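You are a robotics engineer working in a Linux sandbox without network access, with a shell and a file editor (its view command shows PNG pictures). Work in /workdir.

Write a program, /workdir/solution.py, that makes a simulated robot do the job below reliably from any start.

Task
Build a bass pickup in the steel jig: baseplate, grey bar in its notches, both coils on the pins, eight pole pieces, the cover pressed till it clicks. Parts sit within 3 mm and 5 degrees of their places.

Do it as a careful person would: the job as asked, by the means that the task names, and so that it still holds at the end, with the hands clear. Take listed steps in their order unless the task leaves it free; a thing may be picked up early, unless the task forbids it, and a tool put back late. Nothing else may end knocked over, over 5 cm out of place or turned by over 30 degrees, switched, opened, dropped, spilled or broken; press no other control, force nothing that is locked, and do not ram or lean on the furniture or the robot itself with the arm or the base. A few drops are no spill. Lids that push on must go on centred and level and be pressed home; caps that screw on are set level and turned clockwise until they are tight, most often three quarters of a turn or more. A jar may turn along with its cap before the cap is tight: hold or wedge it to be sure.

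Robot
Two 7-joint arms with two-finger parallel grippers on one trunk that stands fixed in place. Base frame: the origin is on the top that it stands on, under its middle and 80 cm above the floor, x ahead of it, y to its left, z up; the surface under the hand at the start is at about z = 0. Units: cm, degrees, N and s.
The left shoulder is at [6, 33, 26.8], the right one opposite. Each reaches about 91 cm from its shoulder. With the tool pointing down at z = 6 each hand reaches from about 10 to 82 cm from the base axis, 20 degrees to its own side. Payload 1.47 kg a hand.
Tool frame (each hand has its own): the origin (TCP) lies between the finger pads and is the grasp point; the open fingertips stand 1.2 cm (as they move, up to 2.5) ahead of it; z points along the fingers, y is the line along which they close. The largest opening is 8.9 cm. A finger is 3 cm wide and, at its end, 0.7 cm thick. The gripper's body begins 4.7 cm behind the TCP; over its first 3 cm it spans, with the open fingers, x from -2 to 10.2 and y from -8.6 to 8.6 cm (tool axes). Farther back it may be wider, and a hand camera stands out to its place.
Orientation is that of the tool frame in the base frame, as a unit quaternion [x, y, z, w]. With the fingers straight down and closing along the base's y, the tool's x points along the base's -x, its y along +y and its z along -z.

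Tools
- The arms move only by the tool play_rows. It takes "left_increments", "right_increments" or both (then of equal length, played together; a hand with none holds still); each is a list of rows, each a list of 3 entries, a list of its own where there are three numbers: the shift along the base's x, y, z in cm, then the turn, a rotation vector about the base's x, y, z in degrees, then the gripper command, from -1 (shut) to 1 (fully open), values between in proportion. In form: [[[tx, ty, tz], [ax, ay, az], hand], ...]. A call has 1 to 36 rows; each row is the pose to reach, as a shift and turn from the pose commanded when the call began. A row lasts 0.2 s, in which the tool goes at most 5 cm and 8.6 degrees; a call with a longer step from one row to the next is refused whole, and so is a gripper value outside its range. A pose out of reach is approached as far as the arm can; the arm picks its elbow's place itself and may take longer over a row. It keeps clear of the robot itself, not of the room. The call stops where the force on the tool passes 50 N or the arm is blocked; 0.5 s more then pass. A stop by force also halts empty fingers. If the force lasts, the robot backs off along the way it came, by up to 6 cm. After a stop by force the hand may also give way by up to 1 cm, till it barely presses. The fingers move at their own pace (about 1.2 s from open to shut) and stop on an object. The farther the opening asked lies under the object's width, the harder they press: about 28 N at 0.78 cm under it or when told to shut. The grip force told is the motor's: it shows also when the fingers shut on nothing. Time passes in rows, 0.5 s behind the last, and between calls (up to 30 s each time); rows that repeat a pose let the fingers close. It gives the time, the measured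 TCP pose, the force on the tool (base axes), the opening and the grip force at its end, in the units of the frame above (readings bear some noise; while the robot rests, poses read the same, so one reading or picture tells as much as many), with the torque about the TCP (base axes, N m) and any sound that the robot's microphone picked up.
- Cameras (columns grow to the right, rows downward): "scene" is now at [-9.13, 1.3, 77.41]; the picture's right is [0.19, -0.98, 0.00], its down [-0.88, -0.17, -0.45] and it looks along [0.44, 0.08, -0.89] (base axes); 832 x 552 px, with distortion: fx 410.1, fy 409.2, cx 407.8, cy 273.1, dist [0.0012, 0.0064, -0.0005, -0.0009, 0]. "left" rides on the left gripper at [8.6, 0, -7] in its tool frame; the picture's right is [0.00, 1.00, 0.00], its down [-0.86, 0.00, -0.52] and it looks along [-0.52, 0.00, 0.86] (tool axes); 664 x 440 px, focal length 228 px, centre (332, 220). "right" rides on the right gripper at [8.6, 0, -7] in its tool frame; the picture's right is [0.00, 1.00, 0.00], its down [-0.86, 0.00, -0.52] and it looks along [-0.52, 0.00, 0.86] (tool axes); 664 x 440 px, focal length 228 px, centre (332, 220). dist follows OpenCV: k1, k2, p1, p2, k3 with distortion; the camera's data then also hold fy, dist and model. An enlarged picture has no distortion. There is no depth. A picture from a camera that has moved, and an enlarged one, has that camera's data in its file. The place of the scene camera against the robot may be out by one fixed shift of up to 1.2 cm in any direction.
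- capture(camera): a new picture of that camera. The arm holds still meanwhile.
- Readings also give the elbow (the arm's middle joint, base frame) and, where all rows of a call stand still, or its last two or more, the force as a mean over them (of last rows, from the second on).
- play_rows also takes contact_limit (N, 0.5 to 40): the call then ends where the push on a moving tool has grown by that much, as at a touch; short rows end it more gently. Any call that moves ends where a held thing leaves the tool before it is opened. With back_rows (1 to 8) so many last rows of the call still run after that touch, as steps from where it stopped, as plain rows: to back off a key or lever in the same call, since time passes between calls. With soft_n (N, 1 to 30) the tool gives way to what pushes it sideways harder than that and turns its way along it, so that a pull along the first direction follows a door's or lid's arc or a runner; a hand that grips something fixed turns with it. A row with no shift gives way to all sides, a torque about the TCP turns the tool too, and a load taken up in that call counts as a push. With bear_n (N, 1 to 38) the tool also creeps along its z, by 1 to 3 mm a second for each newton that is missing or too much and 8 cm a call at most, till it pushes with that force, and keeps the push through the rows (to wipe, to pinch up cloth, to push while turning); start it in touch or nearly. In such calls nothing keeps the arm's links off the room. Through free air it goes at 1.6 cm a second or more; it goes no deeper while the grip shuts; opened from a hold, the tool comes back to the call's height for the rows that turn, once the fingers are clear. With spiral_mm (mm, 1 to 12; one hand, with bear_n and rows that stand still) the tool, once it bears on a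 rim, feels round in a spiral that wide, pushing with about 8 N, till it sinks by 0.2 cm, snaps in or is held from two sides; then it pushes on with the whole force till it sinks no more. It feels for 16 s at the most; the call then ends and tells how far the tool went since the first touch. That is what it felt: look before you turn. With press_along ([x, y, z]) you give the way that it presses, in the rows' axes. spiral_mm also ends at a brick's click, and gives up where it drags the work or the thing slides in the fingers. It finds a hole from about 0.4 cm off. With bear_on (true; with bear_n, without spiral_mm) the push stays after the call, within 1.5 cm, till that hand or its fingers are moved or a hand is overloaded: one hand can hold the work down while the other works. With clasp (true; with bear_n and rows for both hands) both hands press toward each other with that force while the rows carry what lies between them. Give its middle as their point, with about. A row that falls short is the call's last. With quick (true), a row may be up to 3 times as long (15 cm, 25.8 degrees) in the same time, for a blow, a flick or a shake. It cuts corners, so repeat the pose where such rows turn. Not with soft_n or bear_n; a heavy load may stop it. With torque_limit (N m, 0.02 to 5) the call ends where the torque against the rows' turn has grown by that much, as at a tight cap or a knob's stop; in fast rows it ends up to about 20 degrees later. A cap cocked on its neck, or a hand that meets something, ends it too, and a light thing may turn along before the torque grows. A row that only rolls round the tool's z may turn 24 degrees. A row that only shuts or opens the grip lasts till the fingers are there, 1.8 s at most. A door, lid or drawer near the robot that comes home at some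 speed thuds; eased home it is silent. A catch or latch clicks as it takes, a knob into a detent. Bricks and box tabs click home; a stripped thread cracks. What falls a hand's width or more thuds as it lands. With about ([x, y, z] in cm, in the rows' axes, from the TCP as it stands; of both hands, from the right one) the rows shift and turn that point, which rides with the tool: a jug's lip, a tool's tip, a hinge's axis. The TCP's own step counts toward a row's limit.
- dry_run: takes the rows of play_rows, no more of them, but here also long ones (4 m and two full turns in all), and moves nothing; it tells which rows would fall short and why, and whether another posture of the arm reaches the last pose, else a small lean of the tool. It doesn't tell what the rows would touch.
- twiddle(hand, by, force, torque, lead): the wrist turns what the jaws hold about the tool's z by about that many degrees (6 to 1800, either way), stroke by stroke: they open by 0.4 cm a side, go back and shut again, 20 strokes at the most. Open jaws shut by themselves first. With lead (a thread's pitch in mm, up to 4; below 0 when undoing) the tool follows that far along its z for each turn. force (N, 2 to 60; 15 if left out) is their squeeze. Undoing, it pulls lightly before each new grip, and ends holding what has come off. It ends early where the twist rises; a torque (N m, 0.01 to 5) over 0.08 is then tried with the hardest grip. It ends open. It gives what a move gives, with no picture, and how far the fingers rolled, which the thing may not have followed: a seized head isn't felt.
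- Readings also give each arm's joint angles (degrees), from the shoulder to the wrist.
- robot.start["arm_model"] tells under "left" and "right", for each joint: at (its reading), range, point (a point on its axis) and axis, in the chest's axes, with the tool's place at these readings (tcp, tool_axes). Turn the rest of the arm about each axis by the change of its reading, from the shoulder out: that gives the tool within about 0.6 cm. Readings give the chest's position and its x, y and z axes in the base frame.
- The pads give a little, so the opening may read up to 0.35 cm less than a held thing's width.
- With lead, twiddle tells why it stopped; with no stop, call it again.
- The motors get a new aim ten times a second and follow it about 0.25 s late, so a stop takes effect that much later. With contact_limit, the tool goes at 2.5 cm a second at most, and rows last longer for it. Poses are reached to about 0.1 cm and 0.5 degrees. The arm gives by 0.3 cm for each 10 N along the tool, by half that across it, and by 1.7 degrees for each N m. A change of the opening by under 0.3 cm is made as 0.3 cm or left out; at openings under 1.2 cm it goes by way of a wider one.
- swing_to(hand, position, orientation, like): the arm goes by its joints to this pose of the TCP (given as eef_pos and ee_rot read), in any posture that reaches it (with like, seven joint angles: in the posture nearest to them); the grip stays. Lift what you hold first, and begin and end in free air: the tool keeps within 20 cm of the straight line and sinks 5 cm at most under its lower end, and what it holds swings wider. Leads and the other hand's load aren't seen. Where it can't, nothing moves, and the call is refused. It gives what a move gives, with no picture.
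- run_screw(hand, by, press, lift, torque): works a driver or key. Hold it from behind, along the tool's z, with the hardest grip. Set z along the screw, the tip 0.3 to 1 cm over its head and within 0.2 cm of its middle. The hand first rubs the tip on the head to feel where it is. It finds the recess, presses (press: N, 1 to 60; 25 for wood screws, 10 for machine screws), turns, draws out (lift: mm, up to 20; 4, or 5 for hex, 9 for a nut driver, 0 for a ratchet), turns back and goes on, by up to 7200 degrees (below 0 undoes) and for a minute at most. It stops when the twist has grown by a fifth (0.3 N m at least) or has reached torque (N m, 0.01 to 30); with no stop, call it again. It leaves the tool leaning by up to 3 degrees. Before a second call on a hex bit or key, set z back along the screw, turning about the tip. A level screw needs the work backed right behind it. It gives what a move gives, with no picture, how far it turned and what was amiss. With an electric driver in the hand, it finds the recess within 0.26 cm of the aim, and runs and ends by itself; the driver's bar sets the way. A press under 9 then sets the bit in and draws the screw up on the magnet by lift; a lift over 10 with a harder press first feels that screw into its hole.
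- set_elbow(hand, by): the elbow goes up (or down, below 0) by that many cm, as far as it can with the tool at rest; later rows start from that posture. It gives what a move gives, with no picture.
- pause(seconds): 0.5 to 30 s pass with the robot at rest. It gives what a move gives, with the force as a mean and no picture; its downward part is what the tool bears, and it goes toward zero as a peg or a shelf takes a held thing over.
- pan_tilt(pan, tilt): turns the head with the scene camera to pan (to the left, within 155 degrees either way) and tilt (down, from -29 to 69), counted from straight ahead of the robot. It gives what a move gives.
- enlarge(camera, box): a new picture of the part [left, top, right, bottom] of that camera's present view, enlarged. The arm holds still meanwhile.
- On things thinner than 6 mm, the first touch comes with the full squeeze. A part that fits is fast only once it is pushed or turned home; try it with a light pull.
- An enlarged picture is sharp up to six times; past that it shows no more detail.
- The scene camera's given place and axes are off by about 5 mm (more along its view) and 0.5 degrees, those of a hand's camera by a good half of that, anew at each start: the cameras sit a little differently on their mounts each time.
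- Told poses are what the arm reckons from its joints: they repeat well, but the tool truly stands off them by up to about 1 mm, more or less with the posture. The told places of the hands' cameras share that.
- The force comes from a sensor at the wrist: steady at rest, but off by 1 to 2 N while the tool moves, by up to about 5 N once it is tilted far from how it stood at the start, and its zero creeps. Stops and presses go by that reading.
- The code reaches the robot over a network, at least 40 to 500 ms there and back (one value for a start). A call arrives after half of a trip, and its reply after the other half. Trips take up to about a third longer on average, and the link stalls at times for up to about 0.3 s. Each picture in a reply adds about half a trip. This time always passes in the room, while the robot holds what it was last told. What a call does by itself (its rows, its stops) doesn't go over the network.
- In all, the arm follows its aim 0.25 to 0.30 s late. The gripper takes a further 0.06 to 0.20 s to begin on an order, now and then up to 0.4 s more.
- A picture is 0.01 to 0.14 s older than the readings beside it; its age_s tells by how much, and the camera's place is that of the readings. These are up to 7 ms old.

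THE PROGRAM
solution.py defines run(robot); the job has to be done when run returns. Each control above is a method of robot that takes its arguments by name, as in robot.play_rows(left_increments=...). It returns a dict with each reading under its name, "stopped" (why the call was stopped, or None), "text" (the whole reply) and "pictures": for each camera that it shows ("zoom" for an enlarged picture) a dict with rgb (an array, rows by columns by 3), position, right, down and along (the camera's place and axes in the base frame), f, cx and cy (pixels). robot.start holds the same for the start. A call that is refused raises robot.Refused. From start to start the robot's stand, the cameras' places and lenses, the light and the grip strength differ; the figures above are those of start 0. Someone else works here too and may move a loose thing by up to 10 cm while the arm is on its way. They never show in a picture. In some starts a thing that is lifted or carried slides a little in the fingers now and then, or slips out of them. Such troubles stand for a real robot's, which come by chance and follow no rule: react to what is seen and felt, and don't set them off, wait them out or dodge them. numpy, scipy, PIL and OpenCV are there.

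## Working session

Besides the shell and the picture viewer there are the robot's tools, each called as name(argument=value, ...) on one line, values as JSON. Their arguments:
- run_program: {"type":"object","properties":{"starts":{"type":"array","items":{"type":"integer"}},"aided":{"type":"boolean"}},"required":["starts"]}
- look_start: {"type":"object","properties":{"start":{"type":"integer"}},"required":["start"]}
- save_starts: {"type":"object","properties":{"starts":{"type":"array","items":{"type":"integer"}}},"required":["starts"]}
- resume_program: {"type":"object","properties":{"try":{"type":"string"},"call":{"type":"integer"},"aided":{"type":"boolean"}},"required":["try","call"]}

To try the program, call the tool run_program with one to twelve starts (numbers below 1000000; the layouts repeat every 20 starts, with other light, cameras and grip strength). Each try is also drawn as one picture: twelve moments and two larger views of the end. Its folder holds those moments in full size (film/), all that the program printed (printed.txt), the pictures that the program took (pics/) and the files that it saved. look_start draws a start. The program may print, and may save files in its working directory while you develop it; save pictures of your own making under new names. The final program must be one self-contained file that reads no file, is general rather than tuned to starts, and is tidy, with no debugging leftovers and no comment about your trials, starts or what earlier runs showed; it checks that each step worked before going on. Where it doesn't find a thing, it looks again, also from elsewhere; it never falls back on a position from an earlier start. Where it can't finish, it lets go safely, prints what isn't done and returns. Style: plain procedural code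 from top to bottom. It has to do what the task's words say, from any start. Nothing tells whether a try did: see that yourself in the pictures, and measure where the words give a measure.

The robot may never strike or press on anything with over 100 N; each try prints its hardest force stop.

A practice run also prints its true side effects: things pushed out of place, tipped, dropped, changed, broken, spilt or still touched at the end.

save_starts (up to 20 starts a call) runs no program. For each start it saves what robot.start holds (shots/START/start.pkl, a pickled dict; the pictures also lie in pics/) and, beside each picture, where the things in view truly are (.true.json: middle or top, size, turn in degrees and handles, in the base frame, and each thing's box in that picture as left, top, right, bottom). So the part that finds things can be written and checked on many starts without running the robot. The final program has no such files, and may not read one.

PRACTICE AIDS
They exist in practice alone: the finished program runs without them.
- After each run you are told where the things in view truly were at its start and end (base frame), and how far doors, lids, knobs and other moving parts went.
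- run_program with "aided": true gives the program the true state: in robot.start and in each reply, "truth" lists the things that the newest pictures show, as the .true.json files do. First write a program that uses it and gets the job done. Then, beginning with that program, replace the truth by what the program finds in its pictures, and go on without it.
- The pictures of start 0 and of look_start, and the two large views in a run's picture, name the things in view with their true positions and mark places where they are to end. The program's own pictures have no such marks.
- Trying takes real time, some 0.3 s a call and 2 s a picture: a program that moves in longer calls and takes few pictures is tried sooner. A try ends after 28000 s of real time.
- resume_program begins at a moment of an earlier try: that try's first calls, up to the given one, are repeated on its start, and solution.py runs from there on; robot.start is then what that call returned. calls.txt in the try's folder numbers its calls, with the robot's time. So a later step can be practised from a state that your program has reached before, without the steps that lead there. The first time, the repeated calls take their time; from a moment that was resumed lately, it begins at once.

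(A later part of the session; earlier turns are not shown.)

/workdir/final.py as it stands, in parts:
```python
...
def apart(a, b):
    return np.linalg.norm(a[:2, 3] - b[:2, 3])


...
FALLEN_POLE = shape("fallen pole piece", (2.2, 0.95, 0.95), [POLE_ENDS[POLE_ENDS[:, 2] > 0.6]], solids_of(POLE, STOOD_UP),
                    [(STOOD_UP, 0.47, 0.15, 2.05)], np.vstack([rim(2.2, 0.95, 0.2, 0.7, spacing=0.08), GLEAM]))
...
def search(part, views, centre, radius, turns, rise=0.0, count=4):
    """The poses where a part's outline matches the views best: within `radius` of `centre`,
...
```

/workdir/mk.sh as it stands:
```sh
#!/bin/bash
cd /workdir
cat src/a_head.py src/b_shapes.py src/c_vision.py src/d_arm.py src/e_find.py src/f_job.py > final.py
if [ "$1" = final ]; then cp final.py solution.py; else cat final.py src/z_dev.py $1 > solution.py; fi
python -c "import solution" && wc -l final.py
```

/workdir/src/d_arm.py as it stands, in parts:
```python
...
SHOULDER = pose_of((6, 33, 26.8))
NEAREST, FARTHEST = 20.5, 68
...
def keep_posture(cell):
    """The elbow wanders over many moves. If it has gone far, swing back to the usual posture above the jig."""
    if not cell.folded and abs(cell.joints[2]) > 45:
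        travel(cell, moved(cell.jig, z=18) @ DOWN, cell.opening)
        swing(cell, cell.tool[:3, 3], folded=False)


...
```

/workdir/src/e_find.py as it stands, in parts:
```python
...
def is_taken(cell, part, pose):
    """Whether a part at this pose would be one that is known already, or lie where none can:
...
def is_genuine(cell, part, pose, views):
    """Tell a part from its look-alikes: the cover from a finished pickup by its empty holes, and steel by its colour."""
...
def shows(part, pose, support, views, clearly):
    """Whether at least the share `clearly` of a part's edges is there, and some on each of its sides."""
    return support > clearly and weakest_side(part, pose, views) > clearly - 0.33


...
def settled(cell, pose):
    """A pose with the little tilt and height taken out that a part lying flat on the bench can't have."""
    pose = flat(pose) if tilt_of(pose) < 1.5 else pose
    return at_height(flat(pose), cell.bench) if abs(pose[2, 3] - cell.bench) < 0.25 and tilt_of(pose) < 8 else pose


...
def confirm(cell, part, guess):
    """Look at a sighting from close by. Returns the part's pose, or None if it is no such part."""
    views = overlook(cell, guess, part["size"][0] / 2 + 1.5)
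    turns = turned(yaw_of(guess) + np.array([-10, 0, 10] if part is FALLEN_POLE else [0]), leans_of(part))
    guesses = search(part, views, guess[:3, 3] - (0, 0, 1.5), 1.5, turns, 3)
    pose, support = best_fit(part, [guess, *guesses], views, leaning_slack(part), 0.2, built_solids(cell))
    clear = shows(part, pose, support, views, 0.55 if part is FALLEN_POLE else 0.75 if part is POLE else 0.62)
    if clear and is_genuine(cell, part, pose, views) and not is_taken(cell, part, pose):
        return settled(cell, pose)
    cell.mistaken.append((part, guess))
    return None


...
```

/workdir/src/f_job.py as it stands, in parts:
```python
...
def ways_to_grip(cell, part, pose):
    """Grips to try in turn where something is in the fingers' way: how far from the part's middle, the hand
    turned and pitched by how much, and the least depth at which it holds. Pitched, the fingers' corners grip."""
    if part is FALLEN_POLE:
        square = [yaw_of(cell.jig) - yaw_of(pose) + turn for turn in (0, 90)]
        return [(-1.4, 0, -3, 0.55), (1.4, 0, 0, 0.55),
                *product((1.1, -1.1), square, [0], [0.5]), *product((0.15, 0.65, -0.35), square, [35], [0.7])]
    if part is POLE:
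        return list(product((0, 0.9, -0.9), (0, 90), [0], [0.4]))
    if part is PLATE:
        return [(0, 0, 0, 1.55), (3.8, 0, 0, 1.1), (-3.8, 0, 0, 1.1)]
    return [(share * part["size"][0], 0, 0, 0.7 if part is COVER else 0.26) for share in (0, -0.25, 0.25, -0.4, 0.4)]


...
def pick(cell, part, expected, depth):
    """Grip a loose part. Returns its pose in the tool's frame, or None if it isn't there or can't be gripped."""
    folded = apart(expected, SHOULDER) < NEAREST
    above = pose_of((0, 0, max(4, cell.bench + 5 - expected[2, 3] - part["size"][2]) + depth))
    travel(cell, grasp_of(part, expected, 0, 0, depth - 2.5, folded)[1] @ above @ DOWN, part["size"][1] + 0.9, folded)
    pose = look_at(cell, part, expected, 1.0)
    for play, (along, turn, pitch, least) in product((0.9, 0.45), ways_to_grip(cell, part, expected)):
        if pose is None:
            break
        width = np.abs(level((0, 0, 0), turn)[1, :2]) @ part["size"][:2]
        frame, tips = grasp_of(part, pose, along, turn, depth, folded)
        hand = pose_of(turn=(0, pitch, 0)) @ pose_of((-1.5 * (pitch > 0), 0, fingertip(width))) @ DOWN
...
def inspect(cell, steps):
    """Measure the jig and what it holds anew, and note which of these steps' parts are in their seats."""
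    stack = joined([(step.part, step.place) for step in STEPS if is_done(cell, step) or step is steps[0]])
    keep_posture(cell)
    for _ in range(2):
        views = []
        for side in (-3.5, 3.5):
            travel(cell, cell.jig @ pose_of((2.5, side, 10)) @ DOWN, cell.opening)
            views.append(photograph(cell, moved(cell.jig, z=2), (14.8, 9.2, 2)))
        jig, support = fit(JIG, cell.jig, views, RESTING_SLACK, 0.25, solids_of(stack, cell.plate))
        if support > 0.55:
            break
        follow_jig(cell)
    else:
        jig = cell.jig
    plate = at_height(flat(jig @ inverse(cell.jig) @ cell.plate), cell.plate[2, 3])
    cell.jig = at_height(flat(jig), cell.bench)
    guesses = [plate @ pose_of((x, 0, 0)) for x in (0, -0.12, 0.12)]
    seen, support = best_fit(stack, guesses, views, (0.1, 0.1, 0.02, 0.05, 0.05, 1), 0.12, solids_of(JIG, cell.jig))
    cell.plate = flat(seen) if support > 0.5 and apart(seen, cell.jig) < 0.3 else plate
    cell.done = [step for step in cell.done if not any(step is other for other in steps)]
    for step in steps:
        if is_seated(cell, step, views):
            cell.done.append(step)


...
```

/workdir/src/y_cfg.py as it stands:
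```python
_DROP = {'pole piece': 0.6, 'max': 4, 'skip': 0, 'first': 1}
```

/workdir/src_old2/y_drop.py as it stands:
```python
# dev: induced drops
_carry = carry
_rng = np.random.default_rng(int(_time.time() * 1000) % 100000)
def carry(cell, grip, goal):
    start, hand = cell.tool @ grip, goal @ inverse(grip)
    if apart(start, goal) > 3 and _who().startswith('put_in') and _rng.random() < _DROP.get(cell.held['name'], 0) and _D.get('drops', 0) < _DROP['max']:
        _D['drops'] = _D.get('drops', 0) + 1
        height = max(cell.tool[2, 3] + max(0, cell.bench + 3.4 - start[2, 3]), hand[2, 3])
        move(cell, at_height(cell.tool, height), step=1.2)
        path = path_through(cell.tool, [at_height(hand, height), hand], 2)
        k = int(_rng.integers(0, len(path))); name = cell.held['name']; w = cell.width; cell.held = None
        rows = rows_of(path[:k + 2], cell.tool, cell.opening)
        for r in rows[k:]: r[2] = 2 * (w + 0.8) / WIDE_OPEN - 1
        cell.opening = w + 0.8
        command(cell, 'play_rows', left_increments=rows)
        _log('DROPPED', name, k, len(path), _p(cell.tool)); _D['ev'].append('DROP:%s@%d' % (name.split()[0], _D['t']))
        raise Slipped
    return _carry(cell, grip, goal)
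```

```bash
cd /workdir; python - <<'E'
import re
def sub(f,a,b):
    s=open(f).read(); assert s.count(a)==1,(f,a,s.count(a)); open(f,'w').write(s.replace(a,b))
sub('src/d_arm.py','''    """The elbow wanders over many moves. If it has gone far, swing back to the usual posture above the jig."""
    if not cell.folded and abs(cell.joints[2]) > 45:''','''    """Elbow and wrist wander over many moves. If they have gone far, swing back to the usual posture above the jig."""
    if not cell.folded and max(abs(cell.joints[2]), abs(cell.joints[4])) > 45:''')
sub('src/f_job.py','''        return list(product((0, 0.9, -0.9), (0, 90), [0], [0.4]))''','''        return list(product((0, 0.9, -0.9), (0, 90), [0], [0.65]))''')
sub('src/f_job.py','''    folded = apart(expected, SHOULDER) < NEAREST
    above =''','''    keep_posture(cell)
    folded = apart(expected, SHOULDER) < NEAREST
    above =''')
sub('src/e_find.py','''    if clear and is_genuine(cell, part, pose, views) and not is_taken(cell, part, pose):
        return settled(cell, pose)''','''    genuine = is_genuine(cell, part, pose, views) or (part is FALLEN_POLE and support > 0.76)
    if clear and genuine and not is_taken(cell, part, pose):
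        return settled(cell, pose)''')
E
grep -n "fallen pole piece" runs/037_start3[356]/log.txt | grep -E "best confirm|found" | grep -E "confirm" | head -40; grep -n "CONFIRM" runs/037_start3[3567]/log.txt | head -50
```

```text
runs/037_start33/log.txt:243:282   best confirm<confirm fallen pole piece 0.84 (24.68 -10.42 1.61 y162.4 t0.9) d [ 0.03  0.19 -0.11] [0.3 0.8 2.4]
runs/037_start33/log.txt:335:406   best confirm<confirm fallen pole piece 0.44 (29.46 -5.37 6.07 y89.3 t39.7) d [ 0.13  0.11 -0.42] [-3.7 -0.3 -0.4]
runs/037_start33/log.txt:553:702   best confirm<confirm fallen pole piece 0.55 (46.44 14.29 0.30 y99.3 t1.6) d [-0.01 -0.03  0.22] [ 1.5  0.3 -0.7]
runs/037_start33/log.txt:563:708   best confirm<confirm fallen pole piece 0.66 (34.80 21.26 1.58 y0.8 t0.3) d [-0.38  0.34 -0.69] [-0.   0.2  0.8]
runs/037_start33/log.txt:613:762   best confirm<confirm fallen pole piece 0.65 (41.46 -32.44 1.82 y79.4 t1.6) d [ 0.25  0.01 -0.5 ] [-1.6  0.3 -0.6]
runs/037_start33/log.txt:622:768   best confirm<confirm fallen pole piece 0.32 (40.73 -32.60 3.17 y71.1 t42.1) d [ 0.32 -0.56 -1.57] [-39.4  14.6   0.8]
runs/037_start33/log.txt:631:774   best confirm<confirm fallen pole piece 0.24 (39.98 -32.34 5.22 y69.2 t29.8) d [ 0.1  -0.71 -1.4 ] [-27.1  12.5   9.1]
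runs/037_start33/log.txt:674:848   best confirm<confirm fallen pole piece 0.23 (29.03 -3.38 4.80 y119.7 t6.9) d [-0.44  0.45  1.01] [39.  18.1  9.2]
runs/037_start33/log.txt:683:854   best confirm<confirm fallen pole piece 0.43 (29.46 -5.36 5.95 y90.1 t35.5) d [ 0.14  0.28 -0.54] [0.5 0.1 0.1]
runs/037_start33/log.txt:698:882   best confirm<confirm fallen pole piece 0.45 (30.33 -20.29 0.80 y0.1 t0.4) d [-0.01  0.08 -0.  ] [-0.  -0.4  0.1]
runs/037_start33/log.txt:707:888   best confirm<confirm fallen pole piece 0.49 (30.22 -20.34 0.91 y2.8 t6.5) d [ 0.25 -0.16 -1.55] [0.3 6.5 2.8]
runs/037_start33/log.txt:737:924   best confirm<confirm fallen pole piece 0.49 (30.25 -20.26 0.79 y1.7 t4.4) d [-0.18 -0.26 -0.94] [0.2 4.4 1.7]
runs/037_start33/log.txt:782:1025   best confirm<confirm fallen pole piece 0.46 (20.97 -19.09 3.55 y101.6 t29.8) d [ 0.27 -1.35  1.56] [  7.5  -1.3 -15.9]
runs/037_start33/log.txt:791:1031   best confirm<confirm fallen pole piece 0.45 (20.81 -19.21 3.91 y92.8 t41.6) d [-0.04  0.33 -0.48] [-5.6  1.3  1.7]
runs/037_start33/log.txt:800:1036   best confirm<confirm fallen pole piece 0.36 (20.62 -22.66 2.78 y89.0 t34.5) d [ 0.07 -0.57  1.39] [  1.6  -0.4 -10.7]
runs/037_start33/log.txt:809:1042   best confirm<confirm fallen pole piece 0.27 (20.32 -17.79 2.14 y73.8 t35.6) d [ 0.07 -0.95  1.65] [ 1.1  1.5 12.5]
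runs/037_start33/log.txt:818:1048   best confirm<confirm fallen pole piece 0.29 (24.61 -22.39 2.50 y57.9 t41.5) d [-0.14 -0.6   1.41] [-5.1  2.4  8.7]
runs/037_start33/log.txt:827:1054   best confirm<confirm fallen pole piece 0.44 (24.47 -23.24 3.84 y61.3 t39.9) d [ 0.01  0.2  -0.84] [-2.9  2.7 10.8]
runs/037_start33/log.txt:836:1060   best confirm<confirm fallen pole piece 0.50 (20.57 -19.18 3.86 y80.5 t39.0) d [-0.29  1.26 -2.03] [-3.   0.5 -9.7]
runs/037_start33/log.txt:845:1066   best confirm<confirm fallen pole piece 0.37 (20.02 -21.41 1.35 y-0.2 t1.8) d [-0.53 -0.22  0.86] [ 0.  31.8 -0.2]
runs/037_start33/log.txt:854:1072   best confirm<confirm fallen pole piece 0.37 (19.89 -26.50 3.22 y-179.4 t23.7) d [-1.71  0.55 -1.77] [ 5.1 59.5  9.7]
runs/037_start33/log.txt:903:1129   best confirm<confirm fallen pole piece 0.45 (33.44 -21.49 1.85 y48.6 t37.9) d [-0.01  0.3   0.46] [ -1.9   0.5 -10.9]
runs/037_start33/log.txt:912:1134   best confirm<confirm fallen pole piece 0.50 (35.77 -22.84 4.23 y61.0 t38.9) d [ 0.07 -0.15 -0.16] [-2.1  2.  10.7]
runs/037_start33/log.txt:921:1140   best confirm<confirm fallen pole piece 0.46 (35.81 -21.92 2.55 y42.7 t38.5) d [-0.35 -0.58  1.76] [-0.4  2.8 11.7]
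runs/037_start33/log.txt:942:1195   best confirm<confirm fallen pole piece 0.63 (34.87 21.21 1.66 y-0.6 t3.2) d [ 0.23 -0.7   1.59] [ 0.  -3.2 -0.6]
runs/037_start33/log.txt:954:1207   best confirm<confirm fallen pole piece 0.71 (34.80 21.20 1.70 y0.8 t0.4) d [-0.3   0.64 -1.49] [-0.2 18.4  0.8]
runs/037_start33/log.txt:964:1213   best confirm<confirm fallen pole piece 0.54 (34.88 20.84 2.15 y-1.2 t2.4) d [ 0.68  0.43 -1.94] [ -0.4 -38.4  -1.2]
runs/037_start33/log.txt:1206:1476   best confirm<confirm fallen pole piece 0.46 (29.60 0.37 5.94 y101.2 t37.1) d [ 0.33  0.2  -0.25] [-1.1  0.5 10.8]
runs/037_start33/log.txt:1215:1484   best confirm<confirm fallen pole piece 1.00 (26.96 0.11 3.86 y139.8 t35.6) d [0.09 0.1  0.07] [ 0.3  0.2 -0.1]
runs/037_start33/log.txt:1224:1490   best confirm<confirm fallen pole piece 0.52 (29.40 -3.50 6.17 y90.0 t43.4) d [-0.02  0.24 -0.62] [-7.4  0.   0. ]
runs/037_start33/log.txt:1233:1496   best confirm<confirm fallen pole piece 0.44 (29.42 -1.61 6.11 y89.9 t40.7) d [-0.    0.33 -0.67] [-4.7 -0.  -0.1]
runs/037_start33/log.txt:1248:1536   best confirm<confirm fallen pole piece 0.59 (26.70 -1.76 4.31 y150.2 t33.6) d [-0.17  0.18  0.52] [1.1 2.1 0.1]
runs/037_start33/log.txt:1257:1542   best confirm<confirm fallen pole piece 0.46 (29.45 -5.42 6.11 y91.0 t39.7) d [ 0.02  0.12 -0.38] [-3.7  0.5  0.6]
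runs/037_start33/log.txt:1266:1548   best confirm<confirm fallen pole piece 0.48 (27.23 -5.25 5.97 y107.0 t40.5) d [-0.09  0.29 -0.82] [-3.8 -2.8 -1.9]
runs/037_start33/log.txt:1275:1554   best confirm<confirm fallen pole piece 0.47 (26.73 -3.31 3.86 y149.9 t35.5) d [-0.14  0.58  0.37] [  0.3   0.5 -10. ]
runs/037_start33/log.txt:1436:1772   best confirm<confirm fallen pole piece 0.53 (46.53 14.22 -0.02 y98.8 t6.5) d [ 0.15 -0.15  0.09] [-6.4 -1.3 -1.2]
runs/037_start33/log.txt:1489:1862   best confirm<confirm fallen pole piece 0.43 (41.31 -32.42 1.79 y80.1 t2.2) d [ 0.07 -0.05 -0.25] [-2.2  0.4  0.1]
runs/037_start33/log.txt:1498:1868   best confirm<confirm fallen pole piece 0.43 (42.34 -32.56 -0.74 y73.1 t13.1) d [ 0.43  0.08 -0.63] [12.5 -3.9 -6.9]
runs/037_start33/log.txt:1507:1873   best confirm<confirm fallen pole piece 0.29 (40.44 -32.16 4.45 y71.0 t3.0) d [ 0.02 -0.06 -0.01] [-2.8  1.   1. ]
runs/037_start33/log.txt:1516:1879   best confirm<confirm fallen pole piece 0.25 (39.82 -31.92 6.30 y71.1 t0.1) d [-0.07 -0.09 -0.05] [-0.1  0.   1.1]
runs/037_start33/log.txt:245:282 CONFIRM fallen pole piece weak 0.71 (24.68 -10.42 1.59 y162.4 t0.0)
runs/037_start33/log.txt:336:406 CONFIRM fallen pole piece weak -1.00 None
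runs/037_start33/log.txt:367:498 CONFIRM pole piece weak -1.00 None
runs/037_start33/log.txt:376:507 CONFIRM pole piece weak -1.00 None
runs/037_start33/log.txt:385:515 CONFIRM pole piece weak -1.00 None
runs/037_start33/log.txt:426:587 CONFIRM pole piece weak 0.90 None
runs/037_start33/log.txt:436:594 CONFIRM pole piece weak 0.96 None
runs/037_start33/log.txt:446:602 CONFIRM pole piece weak 0.83 None
runs/037_start33/log.txt:456:609 CONFIRM pole piece weak 0.81 None
runs/037_start33/log.txt:466:615 CONFIRM pole piece weak 0.93 None
runs/037_start33/log.txt:475:622 CONFIRM pole piece weak -1.00 None
runs/037_start33/log.txt:485:629 CONFIRM pole piece weak 0.75 None
runs/037_start33/log.txt:494:636 CONFIRM pole piece weak -1.00 None
runs/037_start33/log.txt:505:644 CONFIRM pole piece weak -1.00 None
runs/037_start33/log.txt:514:650 CONFIRM pole piece weak -1.00 None
runs/037_start33/log.txt:523:658 CONFIRM pole piece weak -1.00 None
runs/037_start33/log.txt:533:665 CONFIRM pole piece weak -1.00 None
runs/037_start33/log.txt:555:702 CONFIRM fallen pole piece weak 0.23 None
runs/037_start33/log.txt:565:708 CONFIRM fallen pole piece weak 0.71 None
runs/037_start33/log.txt:583:731 CONFIRM pole piece weak -1.00 None
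runs/037_start33/log.txt:598:748 CONFIRM pole piece weak -1.00 None
runs/037_start33/log.txt:614:762 CONFIRM fallen pole piece weak 0.00 None
runs/037_start33/log.txt:623:768 CONFIRM fallen pole piece weak -1.00 None
runs/037_start33/log.txt:632:774 CONFIRM fallen pole piece weak -1.00 None
runs/037_start33/log.txt:675:848 CONFIRM fallen pole piece weak -1.00 None
runs/037_start33/log.txt:684:854 CONFIRM fallen pole piece weak -1.00 None
runs/037_start33/log.txt:699:882 CONFIRM fallen pole piece weak -1.00 None
runs/037_start33/log.txt:708:888 CONFIRM fallen pole piece weak -1.00 None
runs/037_start33/log.txt:738:924 CONFIRM fallen pole piece weak -1.00 None
runs/037_start33/log.txt:774:1016 CONFIRM pole piece weak -1.00 None
runs/037_start33/log.txt:783:1025 CONFIRM fallen pole piece weak -1.00 None
runs/037_start33/log.txt:792:1031 CONFIRM fallen pole piece weak -1.00 None
runs/037_start33/log.txt:801:1036 CONFIRM fallen pole piece weak -1.00 None
runs/037_start33/log.txt:810:1042 CONFIRM fallen pole piece weak -1.00 None
runs/037_start33/log.txt:819:1048 CONFIRM fallen pole piece weak -1.00 None
runs/037_start33/log.txt:828:1054 CONFIRM fallen pole piece weak -1.00 None
runs/037_start33/log.txt:837:1060 CONFIRM fallen pole piece weak -1.00 None
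runs/037_start33/log.txt:846:1066 CONFIRM fallen pole piece weak -1.00 None
runs/037_start33/log.txt:855:1072 CONFIRM fallen pole piece weak -1.00 None
runs/037_start33/log.txt:875:1104 CONFIRM pole piece weak -1.00 None
runs/037_start33/log.txt:884:1112 CONFIRM pole piece weak -1.00 None
runs/037_start33/log.txt:895:1119 CONFIRM pole piece weak 0.95 None
runs/037_start33/log.txt:904:1129 CONFIRM fallen pole piece weak -1.00 None
runs/037_start33/log.txt:913:1134 CONFIRM fallen pole piece weak -1.00 None
runs/037_start33/log.txt:922:1140 CONFIRM fallen pole piece weak -1.00 None
runs/037_start33/log.txt:944:1195 CONFIRM fallen pole piece weak 0.57 None
runs/037_start33/log.txt:956:1207 CONFIRM fallen pole piece weak 0.63 None
runs/037_start33/log.txt:965:1213 CONFIRM fallen pole piece weak -1.00 None
runs/037_start33/log.txt:995:1263 CONFIRM pole piece weak 0.96 (22.03 -15.29 2.33 y90.0 t0.0)
runs/037_start33/log.txt:1207:1476 CONFIRM fallen pole piece weak -1.00 None
```

```bash
cd /workdir; python - <<'E'
import glob,re
for f in sorted(glob.glob('runs/0[23]*/log.txt')):
    L=open(f).read().splitlines()
    for i,l in enumerate(L):
        m=re.search(r'best confirm<confirm fallen pole piece (\d\.\d+) (\(.*?\))',l)
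        if m and float(m.group(1))>0.68:
            c=next(x for x in L[i:i+5] if 'CONFIRM' in x)
            print(f[5:-8],i,m.group(1),m.group(2),c.split('CONFIRM fallen pole piece')[1])
E
sed -n 986,1030p runs/037_start33/log.txt | cut -c1-170
```

```text
023_start0 66 0.75 (27.24 -1.85 1.64 y92.7 t6.3)  weak 0.81 (27.24 -1.85 1.60 y92.7 t0.0)
023_start0 130 0.83 (27.27 -1.94 1.71 y94.8 t0.1)  weak 0.75 (27.27 -1.94 1.60 y94.8 t0.0)
023_start0 193 0.86 (27.27 -1.91 1.64 y94.6 t0.3)  weak 0.78 (27.27 -1.91 1.60 y94.6 t0.0)
023_start0 255 0.86 (27.28 -1.93 1.65 y94.6 t0.4)  weak 0.82 (27.28 -1.93 1.60 y94.6 t0.0)
023_start0 317 0.84 (27.31 -1.97 1.69 y94.8 t0.3)  weak 0.81 (27.31 -1.97 1.60 y94.8 t0.0)
023_start0 379 0.87 (27.31 -1.98 1.71 y94.8 t0.2)  weak 0.81 (27.31 -1.98 1.60 y94.8 t0.0)
023_start0 442 0.87 (27.33 -1.98 1.70 y94.8 t0.1)  weak 0.80 (27.33 -1.98 1.60 y94.8 t0.0)
023_start0 504 0.87 (27.33 -1.97 1.67 y94.7 t0.3)  weak 0.82 (27.33 -1.97 1.60 y94.7 t0.0)
023_start0 568 0.88 (27.29 -2.03 1.70 y94.9 t0.1)  weak 0.82 (27.29 -2.03 1.60 y94.9 t0.0)
023_start0 631 0.86 (27.29 -2.04 1.70 y94.8 t0.0)  weak 0.78 (27.29 -2.04 1.60 y94.8 t0.0)
023_start0 696 0.85 (27.29 -1.99 1.63 y94.6 t0.5)  weak 0.79 (27.29 -1.99 1.60 y94.6 t0.0)
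023_start0 760 0.89 (27.32 -2.04 1.67 y94.8 t0.1)  weak 0.78 (27.32 -2.04 1.60 y94.8 t0.0)
024_start0 121 0.80 (27.28 -1.90 1.64 y93.2 t6.1)  weak 0.84 (27.28 -1.90 1.60 y93.2 t0.0)
024_start0 186 0.84 (27.24 -1.91 1.64 y93.6 t5.9)  weak 0.84 (27.24 -1.91 1.60 y93.6 t0.0)
024_start0 247 0.83 (27.26 -1.91 1.66 y93.7 t6.1)  weak 0.82 (27.26 -1.91 1.60 y93.7 t0.0)
024_start0 309 0.82 (27.28 -1.95 1.65 y94.6 t0.4)  weak 0.69 (27.28 -1.95 1.60 y94.6 t0.0)
024_start0 374 0.77 (27.28 -1.92 1.63 y92.8 t6.1)  weak 0.82 (27.28 -1.92 1.60 y92.8 t0.0)
024_start0 438 0.83 (27.31 -1.97 1.68 y94.5 t0.3)  weak 0.67 (27.31 -1.97 1.60 y94.5 t0.0)
024_start0 502 0.81 (27.32 -1.99 1.68 y94.9 t0.0)  weak 0.63 (27.32 -1.99 1.60 y94.9 t0.0)
024_start0 563 0.83 (27.34 -2.01 1.69 y94.9 t0.0)  weak 0.61 (27.34 -2.01 1.60 y94.9 t0.0)
024_start0 625 0.84 (27.34 -2.03 1.68 y94.7 t0.1)  weak 0.67 (27.34 -2.03 1.60 y94.7 t0.0)
024_start0 686 0.80 (27.34 -1.97 1.62 y92.7 t5.9)  weak 0.80 (27.34 -1.97 1.60 y92.7 t0.0)
024_start0 747 0.83 (27.37 -2.03 1.70 y94.7 t0.1)  weak 0.65 (27.37 -2.03 1.60 y94.7 t0.0)
025_start0 145 0.90 (24.28 -0.89 1.68 y35.6 t0.0)  weak 0.70 (24.28 -0.89 1.60 y35.6 t0.0)
025_start0 288 0.80 (24.28 -0.85 1.68 y35.3 t0.3)  weak 0.75 (24.28 -0.85 1.60 y35.3 t0.0)
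025_start0 426 0.69 (24.43 -0.95 1.69 y34.6 t1.3)  weak 0.59 (24.43 -0.95 1.60 y34.6 t0.0)
026_start0 81 0.70 (28.23 -4.85 1.56 y1.8 t0.4)  weak 0.69 (28.23 -4.85 1.60 y1.8 t0.0)
026_start0 138 0.88 (30.30 7.21 5.81 y172.4 t0.0)  weak 0.81 (30.30 7.21 5.81 y172.4 t0.0)
026_start0 310 0.81 (5.21 14.25 0.03 y88.3 t0.3)  weak 0.79 (5.21 14.25 0.03 y88.3 t0.0)
026_start0 379 0.84 (6.65 14.49 0.07 y90.1 t0.1)  weak 0.73 (6.65 14.49 0.07 y90.1 t0.0)
027_start26 728 0.89 (23.24 4.24 1.71 y90.2 t0.1)  weak 0.87 (23.24 4.24 1.62 y90.2 t0.0)
035_start29 508 0.89 (26.69 1.37 3.50 y-10.3 t31.2)  weak 0.13 None
037_start33 242 0.84 (24.68 -10.42 1.61 y162.4 t0.9)  weak 0.71 (24.68 -10.42 1.59 y162.4 t0.0)
037_start33 953 0.71 (34.80 21.20 1.70 y0.8 t0.4)  weak 0.63 None
037_start33 1214 1.00 (26.96 0.11 3.86 y139.8 t35.6)  weak 0.10 None
037_start33 1578 0.87 (29.31 -3.74 4.70 y100.1 t37.8)  weak 0.20 None
037_start35 214 0.79 (28.76 -10.15 2.27 y86.4 t30.7)  weak 0.60 None
037_start35 224 0.84 (28.76 -10.18 2.24 y86.5 t28.0)  weak 0.64 None
037_start35 235 0.83 (28.75 -10.16 2.28 y86.4 t30.6)  weak 0.66 None
037_start35 585 0.83 (28.75 -10.14 2.22 y86.5 t29.8)  weak 0.65 None
037_start35 596 0.84 (28.75 -10.17 2.28 y86.4 t29.6)  weak 0.63 None
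037_start35 650 0.74 (28.76 -10.16 2.23 y86.3 t29.5)  weak 0.60 None
037_start35 704 0.79 (28.77 -10.24 2.24 y88.3 t23.0)  weak 0.81 None
037_start35 1032 0.80 (28.74 -10.20 2.25 y87.4 t28.6)  weak 0.65 None
037_start35 1042 0.78 (28.74 -10.16 2.28 y87.3 t31.4)  weak 0.65 None
037_start35 1108 0.69 (26.78 -3.98 4.04 y160.3 t33.8)  weak 0.08 None
037_start35 1117 0.70 (28.76 -10.34 2.23 y89.8 t18.5)  weak 0.57 None
037_start35 1237 0.81 (28.75 -10.20 2.25 y87.0 t29.4)  weak 0.64 None
037_start35 1447 0.82 (28.76 -10.26 2.27 y87.1 t30.1)  weak 0.66 None
037_start35 1457 0.81 (28.76 -10.25 2.25 y87.2 t29.7)  weak 0.61 None
037_start35 1843 0.82 (28.76 -10.28 2.29 y87.0 t29.4)  weak 0.66 None
037_start35 1949 0.80 (28.75 -10.25 2.22 y87.2 t28.7)  weak 0.63 None
037_start35 1972 0.81 (28.78 -10.27 2.24 y87.5 t28.2)  weak 0.65 None
037_start35 2562 0.81 (28.77 -10.27 2.25 y87.2 t28.4)  weak 0.61 None
037_start35 2734 0.83 (28.76 -10.24 2.23 y87.1 t28.9)  weak 0.62 None
037_start35 2771 0.81 (28.76 -10.24 2.26 y87.2 t29.8)  weak 0.63 None
037_start35 2889 0.81 (28.76 -10.27 2.28 y87.0 t30.0)  weak 0.66 None
037_start36 293 0.90 (23.27 -11.08 1.66 y79.4 t0.2)  weak 0.85 (23.27 -11.08 1.61 y79.4 t0.0)
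037_start37 273 0.72 (21.48 -9.45 1.62 y1.1 t3.0)  weak 0.75 (21.48 -9.45 1.61 y1.1 t0.0)
1249   found pole piece 0.76/0.62 (22.04 -15.32 2.33 y90.0 t0.0) ok
1260    . travel<overlook  (20.02 -15.43 12.15 y90.1 t0.0) w 8.89 F [0.7, -0.7, 0.3]   [44, 16, 32, 118, -11, 49, -8]
1260 PIC 283 overlook<confirm
1261    . travel<overlook  (24.09 -20.32 12.09 y90.1 t0.2) w 8.89 F [0.4, -0.5, -0.5]   [46, 27, 29, 103, -16, 54, -8]
1261 PIC 284 overlook<confirm
1263    . travel<overlook  (28.01 -15.25 12.11 y90.1 t0.2) w 8.89 F [0.4, -0.5, 0.0]   [39, 21, 29, 112, -13, 51, -16]
1263 PIC 285 overlook<confirm
1263   best confirm<confirm pole piece 0.96 (22.03 -15.29 2.33 y90.0 t0.5) d [-0.01  0.03 -0.  ] [0.5 0.3 0. ]
1263   found pole piece 0.96/0.96 (22.03 -15.29 2.33 y90.0 t0.5) ok
1263 CONFIRM pole piece weak 0.96 (22.03 -15.29 2.33 y90.0 t0.0)
1263 CHOSE pole piece (22.03 -15.29 2.33 y90.0 t0.0)
1268    . travel<pick  (21.98 -15.27 11.09 y90.0 t0.4) w 1.83 F [0.5, -0.4, -0.3]   [42, 18, 31, 117, -13, 48, -9]
1268 PIC 286 look_at<pick
1268   best look_at<pick pole piece 0.97 (22.05 -15.30 2.33 y90.0 t0.0) d [ 0.02 -0.    0.  ] [-0.  0. -0.]
1270    . travel<pick  (22.11 -15.36 10.95 y90.0 t0.3) w 1.83 F [0.6, -0.3, -0.2]   [42, 18, 31, 117, -13, 47, -9]
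1274    . pick<fit_part  (22.04 -15.32 6.20 y89.8 t0.1) w 1.83 F [0.5, -0.5, 0.1]   [44, 24, 29, 119, -17, 41, -7]
1274 PIC 287 look_at<pick
1274   best look_at<pick pole piece 0.98 (22.07 -15.30 2.33 y90.0 t0.0) d [ 0.01 -0.    0.  ] [ 0. -0. -0.]
1276    . set_fingers<pick  (22.03 -15.30 6.19 y89.8 t0.1) w 0.97 F [0.8, -0.6, -0.2]   [44, 24, 29, 119, -17, 41, -7]
1277    . carry<carry  (22.01 -15.28 10.84 y89.8 t0.1) w 0.97 F [0.3, -0.7, -0.1]   [42, 18, 31, 117, -13, 47, -10]
1280    . carry<carry  (26.99 -4.31 10.90 y89.9 t0.3) w 0.97 F [0.4, -0.7, -0.2]   [31, 3, 30, 135, -2, 42, -28]
1280 PIC 288 measure_grip<put_in
1280   best measure_grip<put_in pole piece 0.87 (27.02 -4.39 7.10 y89.9 t0.2) d [ 0.04 -0.1   0.06] [-0.1 -0.1 -0. ]
1282    . lower_into<lower_into  (26.90 -4.17 9.75 y89.4 t0.3) w 0.97 F [0.4, -0.3, 0.1]   [31, 4, 30, 136, -3, 40, -28]
1287    . lower_into<lower_into  (26.94 -4.27 8.15 y89.9 t0.3) w 0.97 F [0.3, -0.7, 0.7] 22 force on the tool changed  [31, 7, 29, 136, -6, 38, -25]
1287 LOWER pole piece 2 True off [ 0.03 -0.04  0.47] 
1289    . set_fingers<let_go  (26.93 -4.28 8.17 y89.9 t0.3) w 1.79 F [0.1, -0.9, 1.0]   [31, 7, 29, 136, -6, 38, -25]
1290    . let_go<put_in  (26.88 -4.19 11.58 y89.9 t0.3) w 1.79 F [0.4, -0.3, 0.0]   [30, 2, 30, 135, -1, 43, -28]
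1291    . travel<inspect  (31.77 1.06 11.57 y89.9 t0.3) w 1.79 F [0.2, -0.8, -0.2]   [26, -2, 25, 139, 1, 42, -40]
1291 PIC 289 inspect<build
1293    . travel<inspect  (24.68 1.13 11.62 y90.2 t0.4) w 1.79 F [0.4, -0.7, -0.2]   [30, -10, 29, 146, 7, 43, -36]
1293 PIC 290 inspect<build
1293   fit inspect<build jig 0.91 (28.23 -1.43 1.60 y90.0 t0.0) d [ 0.   -0.02  0.01] [-0. -0.  0.]
1293   best inspect<build stack 0.82 (28.25 -1.46 3.45 y90.0 t0.0) d [ 0.04  0.01 -0.02] [-0.   0.   0.2]
1293   pole 2 1 0.85 [ 0.02  0.01 -0.02] blue 3.22 [171 164 159] [48 48 49]
1293   pole 1 1 0.83 [ 0.05 -0.01 -0.03] blue 3.76 [169 162 156] [43 41 41]
1293   pole 3 0 0.64 [-0.01 -0.03 -0.16] blue 0.03 [26  5  1] [40 39 38]
1293   pole 4 0 0.65 [-0.   -0.01 -0.15] blue 0.02 [31  6  1] [50 49 50]
1293   pole 5 0 0.68 [-0.   -0.03 -0.16] blue 0.03 [26  5  1] [42 40 39]
1293   pole 6 0 0.72 [-0.01 -0.01 -0.19] blue 0.03 [26  4  1] [49 49 50]
1293   pole 7 0 0.73 [-0.01 -0.03 -0.19] blue 0.06 [34  8  2] [44 43 44]
1293   pole 8 0 0.72 [-0.   -0.01 -0.19] blue 0.06 [30 10  2] [47 47 48]
1293 CHOSE pole piece (24.92 -22.36 1.59 y90.0 t0.0)
1296    . travel<pick  (25.00 -22.48 10.26 y90.1 t0.2) w 1.79 F [0.3, -0.7, 0.2]   [46, 33, 30, 97, -20, 55, -6]
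1296 PIC 291 look_at<pick
```

```bash
cd /workdir; python - <<'E'
def sub(f,a,b):
    s=open(f).read(); assert s.count(a)==1,(f,a,s.count(a)); open(f,'w').write(s.replace(a,b))
sub('src/e_find.py','''(part is FALLEN_POLE and support > 0.76)''','''(part is FALLEN_POLE and shows(part, pose, support, views, 0.76))''')
E
echo "_DROP = {'pole piece': 0.6, 'max': 3, 'skip': 0, 'first': 1}" > src/y_cfg.py; ./mk.sh "src/y_drop.py src/y_cfg.py"
```

```text
1079 final.py
```

run_program(starts=[38,39,40,41])

```text
start 38: the program ran to its end; ended at 426 s after 228 calls; force stops 0; side effects: none; picture: runs/038_start38/film.png
truly, at the start (base frame, cm): brass baseplate middle [34.7, 21.5, 2.5], turned -90.0 degrees; grey bar middle [20.8, 21.5, 2.6], turned -90.0 degrees; copper coil middle [26.7, 21.5, 2.2], turned -90.0 degrees; copper coil middle [31.7, 11.0, 2.2], turned 0.0 degrees; pole piece middle [20.7, -14.0, 2.7], turned -90.0 degrees; pole piece middle [20.7, -18.2, 2.7], turned -90.0 degrees; pole piece middle [20.7, -22.4, 2.7], turned -90.0 degrees; pole piece middle [20.7, -26.6, 2.7], turned -90.0 degrees; pole piece middle [24.9, -14.0, 2.7], turned -90.0 degrees; pole piece middle [24.9, -18.2, 2.7], turned -90.0 degrees; pole piece middle [24.9, -22.4, 2.7], turned -90.0 degrees; pole piece middle [24.9, -26.6, 2.7], turned -90.0 degrees; black pickup cover middle [33.0, -15.0, 2.7], turned 0.0 degrees; long hex key middle [42.6, -28.6, 1.4], turned -12.0 degrees; black neck bolt middle [45.0, 24.0, 4.0], turned -98.0 degrees; pencil middle [47.5, 7.0, 0.8], turned -82.0 degrees
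truly, at the end (base frame, cm): brass baseplate middle [28.2, -1.6, 4.3], turned -90.0 degrees; copper coil middle [26.9, -1.6, 5.0], turned -90.0 degrees; copper coil middle [29.5, -1.6, 5.0], turned -90.0 degrees; pole piece middle [20.7, -14.0, 2.7], turned -90.0 degrees; pole piece middle [20.7, -18.2, 2.7], turned -90.0 degrees; pole piece middle [20.7, -22.4, 2.7], turned -90.0 degrees; pole piece middle [20.7, -26.6, 2.7], turned -90.0 degrees; pole piece middle [30.2, 15.6, 2.1], turned 11.0 degrees; pole piece middle [24.9, -18.2, 2.7], turned -90.0 degrees; pole piece middle [24.9, -22.4, 2.7], turned -90.0 degrees; pole piece middle [24.9, -26.6, 2.7], turned -90.0 degrees; black pickup cover middle [33.6, -15.5, 2.7], turned -1.0 degrees; black neck bolt middle [45.0, 24.0, 4.0], turned -98.0 degrees; steel pickup jig middle [28.2, -1.5, 2.7], turned -90.0 degrees; mahogany trial block middle [45.0, 24.0, 1.8], turned -98.0 degrees; pencil middle [47.5, 7.0, 0.8], turned -82.0 degrees
truly, parts that move: left bench drawer slides from 0 (shut) to 340 (open) mm: 0 at the start, 0 to 0 on the way, 0 at the end
Stopped: the fallen pole piece can't be carried. Not done: pole piece 1, pole piece 2, pole piece 3, pole piece 4, pole piece 5, pole piece 6, pole piece 7, pole piece 8, cover
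t 425.8 real 559 pics 65 DROP:pole@236 lost:pole piece@242

start 39: the program ran to its end; ended at 997 s after 525 calls; force stops 0; side effects: none; picture: runs/038_start39/film.png
truly, at the start (base frame, cm): brass baseplate middle [34.7, 21.5, 2.5], turned -90.0 degrees; grey bar middle [20.8, 21.5, 2.6], turned -90.0 degrees; copper coil middle [26.7, 21.5, 2.2], turned -90.0 degrees; copper coil middle [31.7, 11.0, 2.2], turned 0.0 degrees; pole piece middle [20.7, -14.0, 2.7], turned -90.0 degrees; pole piece middle [20.7, -18.2, 2.7], turned -90.0 degrees; pole piece middle [20.7, -22.4, 2.7], turned -90.0 degrees; pole piece middle [20.7, -26.6, 2.7], turned -90.0 degrees; pole piece middle [24.9, -14.0, 2.7], turned -90.0 degrees; pole piece middle [24.9, -18.2, 2.7], turned -90.0 degrees; pole piece middle [24.9, -22.4, 2.7], turned -90.0 degrees; pole piece middle [24.9, -26.6, 2.7], turned -90.0 degrees; black pickup cover middle [33.0, -15.0, 2.7], turned 0.0 degrees; black neck bolt middle [45.0, 24.0, 4.0], turned -98.0 degrees; steel threaded insert middle [42.5, -15.0, 1.0], turned -70.0 degrees; pencil middle [47.5, 7.0, 0.8], turned -82.0 degrees
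truly, at the end (base frame, cm): brass baseplate middle [28.2, -1.7, 4.3], turned -90.0 degrees; grey bar middle [28.3, -1.7, 4.1], turned -90.0 degrees; copper coil middle [27.0, -1.7, 5.0], turned -90.0 degrees; copper coil middle [29.5, -1.7, 5.0], turned -90.0 degrees; pole piece middle [29.5, -4.5, 4.9], turned 99.0 degrees; pole piece middle [29.5, -2.7, 4.9], turned -90.0 degrees; pole piece middle [29.5, -0.8, 4.9], turned -90.0 degrees; pole piece middle [27.0, 1.1, 4.9], turned -89.0 degrees; pole piece middle [27.0, -0.8, 4.9], turned 157.0 degrees; pole piece middle [27.0, -4.6, 4.9], turned -89.0 degrees; pole piece middle [27.0, -2.7, 4.9], turned -88.0 degrees; pole piece middle [29.5, 1.1, 4.9], turned -90.0 degrees; black pickup cover middle [28.2, -1.7, 4.9], turned -90.0 degrees; steel pickup jig middle [28.3, -1.7, 2.7], turned -90.0 degrees; pickup assembly board middle [28.3, -1.7, 2.3], turned -90.0 degrees; cardboard sheet middle [33.8, -2.1, 0.2], turned -89.0 degrees
truly, parts that move: left bench drawer slides from 0 (shut) to 340 (open) mm: 0 at the start, 0 to 0 on the way, 0 at the end; right bench drawer slides from 0 (shut) to 340 (open) mm: 0 at the start, 0 to 0 on the way, 0 at the end
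The pickup is built and its cover has clicked.
t 997.0 real 1537 pics 151 DROP:pole@239 lost:pole piece@245 DROP:pole@286 lost:pole piece@293 DROP:pole@670 lost:pole piece@677

start 40: the program ran to its end; ended at 725 s after 354 calls; force stops 0; side effects: none; picture: runs/038_start40/film.png
truly, at the start (base frame, cm): brass baseplate middle [34.7, 31.5, 2.5], turned -90.0 degrees; grey bar middle [20.8, 31.5, 2.6], turned -90.0 degrees; copper coil middle [26.7, 31.5, 2.2], turned -90.0 degrees; copper coil middle [31.7, 21.0, 2.2], turned 0.0 degrees; pole piece middle [20.7, -4.0, 2.7], turned -90.0 degrees; pole piece middle [20.7, -8.2, 2.7], turned -90.0 degrees; pole piece middle [20.7, -12.4, 2.7], turned -90.0 degrees; pole piece middle [20.7, -16.6, 2.7], turned -90.0 degrees; pole piece middle [24.9, -4.0, 2.7], turned -90.0 degrees; pole piece middle [24.9, -8.2, 2.7], turned -90.0 degrees; pole piece middle [24.9, -12.4, 2.7], turned -90.0 degrees; pole piece middle [24.9, -16.6, 2.7], turned -90.0 degrees; black pickup cover middle [33.0, -5.0, 2.7], turned 0.0 degrees; black neck bolt middle [45.0, 34.0, 4.0], turned -98.0 degrees; steel threaded insert middle [42.5, -5.0, 1.0], turned -70.0 degrees; mahogany trial block middle [45.0, 34.0, 1.8], turned -98.0 degrees
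truly, at the end (base frame, cm): brass baseplate middle [28.3, 8.4, 4.3], turned -90.0 degrees; grey bar middle [28.2, 8.5, 4.1], turned -90.0 degrees; copper coil middle [27.1, 8.4, 5.0], turned -90.0 degrees; copper coil middle [29.5, 8.5, 5.0], turned -90.0 degrees; pole piece middle [27.0, 5.6, 4.9], turned -167.0 degrees; pole piece middle [27.0, 7.5, 4.9], turned -91.0 degrees; pole piece middle [27.0, 9.4, 4.9], turned -90.0 degrees; pole piece middle [27.0, 11.3, 4.9], turned -90.0 degrees; pole piece middle [29.5, 5.6, 4.9], turned -90.0 degrees; pole piece middle [29.5, 7.5, 4.9], turned -91.0 degrees; pole piece middle [29.5, 9.4, 4.9], turned -89.0 degrees; pole piece middle [29.5, 11.3, 4.9], turned -89.0 degrees; black pickup cover middle [28.3, 8.4, 4.9], turned -90.0 degrees; steel pickup jig middle [28.3, 8.4, 2.7], turned -90.0 degrees; pickup assembly board middle [28.3, 8.4, 2.3], turned -90.0 degrees; cardboard sheet middle [33.8, 8.0, 0.2], turned -89.0 degrees
truly, parts that move: left bench drawer slides from 0 (shut) to 340 (open) mm: 0 at the start, 0 to 0 on the way, 0 at the end; right bench drawer slides from 0 (shut) to 340 (open) mm: 0 at the start, 0 to 0 on the way, 0 at the end
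The pickup is built and its cover has clicked.
t 724.4 real 1028 pics 110 DROP:pole@302 lost:pole piece@310 DROP:pole@394 lost:pole piece@401 DROP:pole@475 lost:pole piece@483

start 41: the program ran to its end; ended at 3400 s after 1907 calls; force stops 0; side effects: none; picture: runs/038_start41/film.png
truly, at the start (base frame, cm): brass baseplate middle [34.7, 26.5, 2.5], turned -90.0 degrees; grey bar middle [20.8, 26.5, 2.6], turned -90.0 degrees; copper coil middle [26.7, 26.5, 2.2], turned -90.0 degrees; copper coil middle [31.7, 16.0, 2.2], turned 0.0 degrees; pole piece middle [20.7, -9.0, 2.7], turned -90.0 degrees; pole piece middle [20.7, -13.2, 2.7], turned -90.0 degrees; pole piece middle [20.7, -17.4, 2.7], turned -90.0 degrees; pole piece middle [20.7, -21.6, 2.7], turned -90.0 degrees; pole piece middle [24.9, -9.0, 2.7], turned -90.0 degrees; pole piece middle [24.9, -13.2, 2.7], turned -90.0 degrees; pole piece middle [24.9, -17.4, 2.7], turned -90.0 degrees; pole piece middle [24.9, -21.6, 2.7], turned -90.0 degrees; black pickup cover middle [33.0, -10.0, 2.7], turned 0.0 degrees; black neck bolt middle [45.0, 29.0, 4.0], turned -98.0 degrees; steel pickup jig middle [28.2, 3.5, 2.7], turned -90.0 degrees; pencil middle [47.5, 12.0, 0.8], turned -82.0 degrees
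truly, at the end (base frame, cm): brass baseplate middle [28.3, 3.4, 4.3], turned -90.0 degrees; grey bar middle [28.3, 3.4, 4.1], turned -90.0 degrees; copper coil middle [27.0, 3.5, 5.0], turned -90.0 degrees; copper coil middle [29.5, 3.4, 5.0], turned -90.0 degrees; pole piece middle [27.0, 0.6, 4.9], turned -89.0 degrees; pole piece middle [23.7, -6.6, 2.4], turned -63.0 degrees; pole piece middle [27.0, 2.5, 4.9], turned -90.0 degrees; pole piece middle [29.5, 6.3, 4.9], turned -91.0 degrees; pole piece middle [29.5, 0.6, 4.9], turned -90.0 degrees; pole piece middle [29.5, 4.4, 4.9], turned 13.0 degrees; pole piece middle [29.5, 2.5, 4.9], turned -90.0 degrees; pole piece middle [27.0, 4.4, 4.9], turned -90.0 degrees; black pickup cover middle [33.0, -10.0, 2.7], turned 0.0 degrees; black neck bolt middle [45.0, 29.0, 4.0], turned -98.0 degrees; mahogany trial block middle [45.0, 29.0, 1.8], turned -98.0 degrees; pencil middle [47.5, 12.0, 0.8], turned -82.0 degrees
truly, parts that move: left bench drawer slides from 0 (shut) to 340 (open) mm: 0 at the start, 0 to 0 on the way, 0 at the end; right bench drawer slides from 0 (shut) to 340 (open) mm: 0 at the start, 0 to 0 on the way, 0 at the end
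Stopped: no pole piece can be found. Not done: pole piece 8, cover
t 3399.9 real 6298 pics 876 slip@87 lost:baseplate@91 DROP:pole@333 lost:pole piece@339 DROP:pole@375 lost:pole piece@381 DROP:pole@452 lost:pole piece@459 pole5:spiral lost:pole piece@1574 lost:pole piece@2045 lost:pole piece@2553
```

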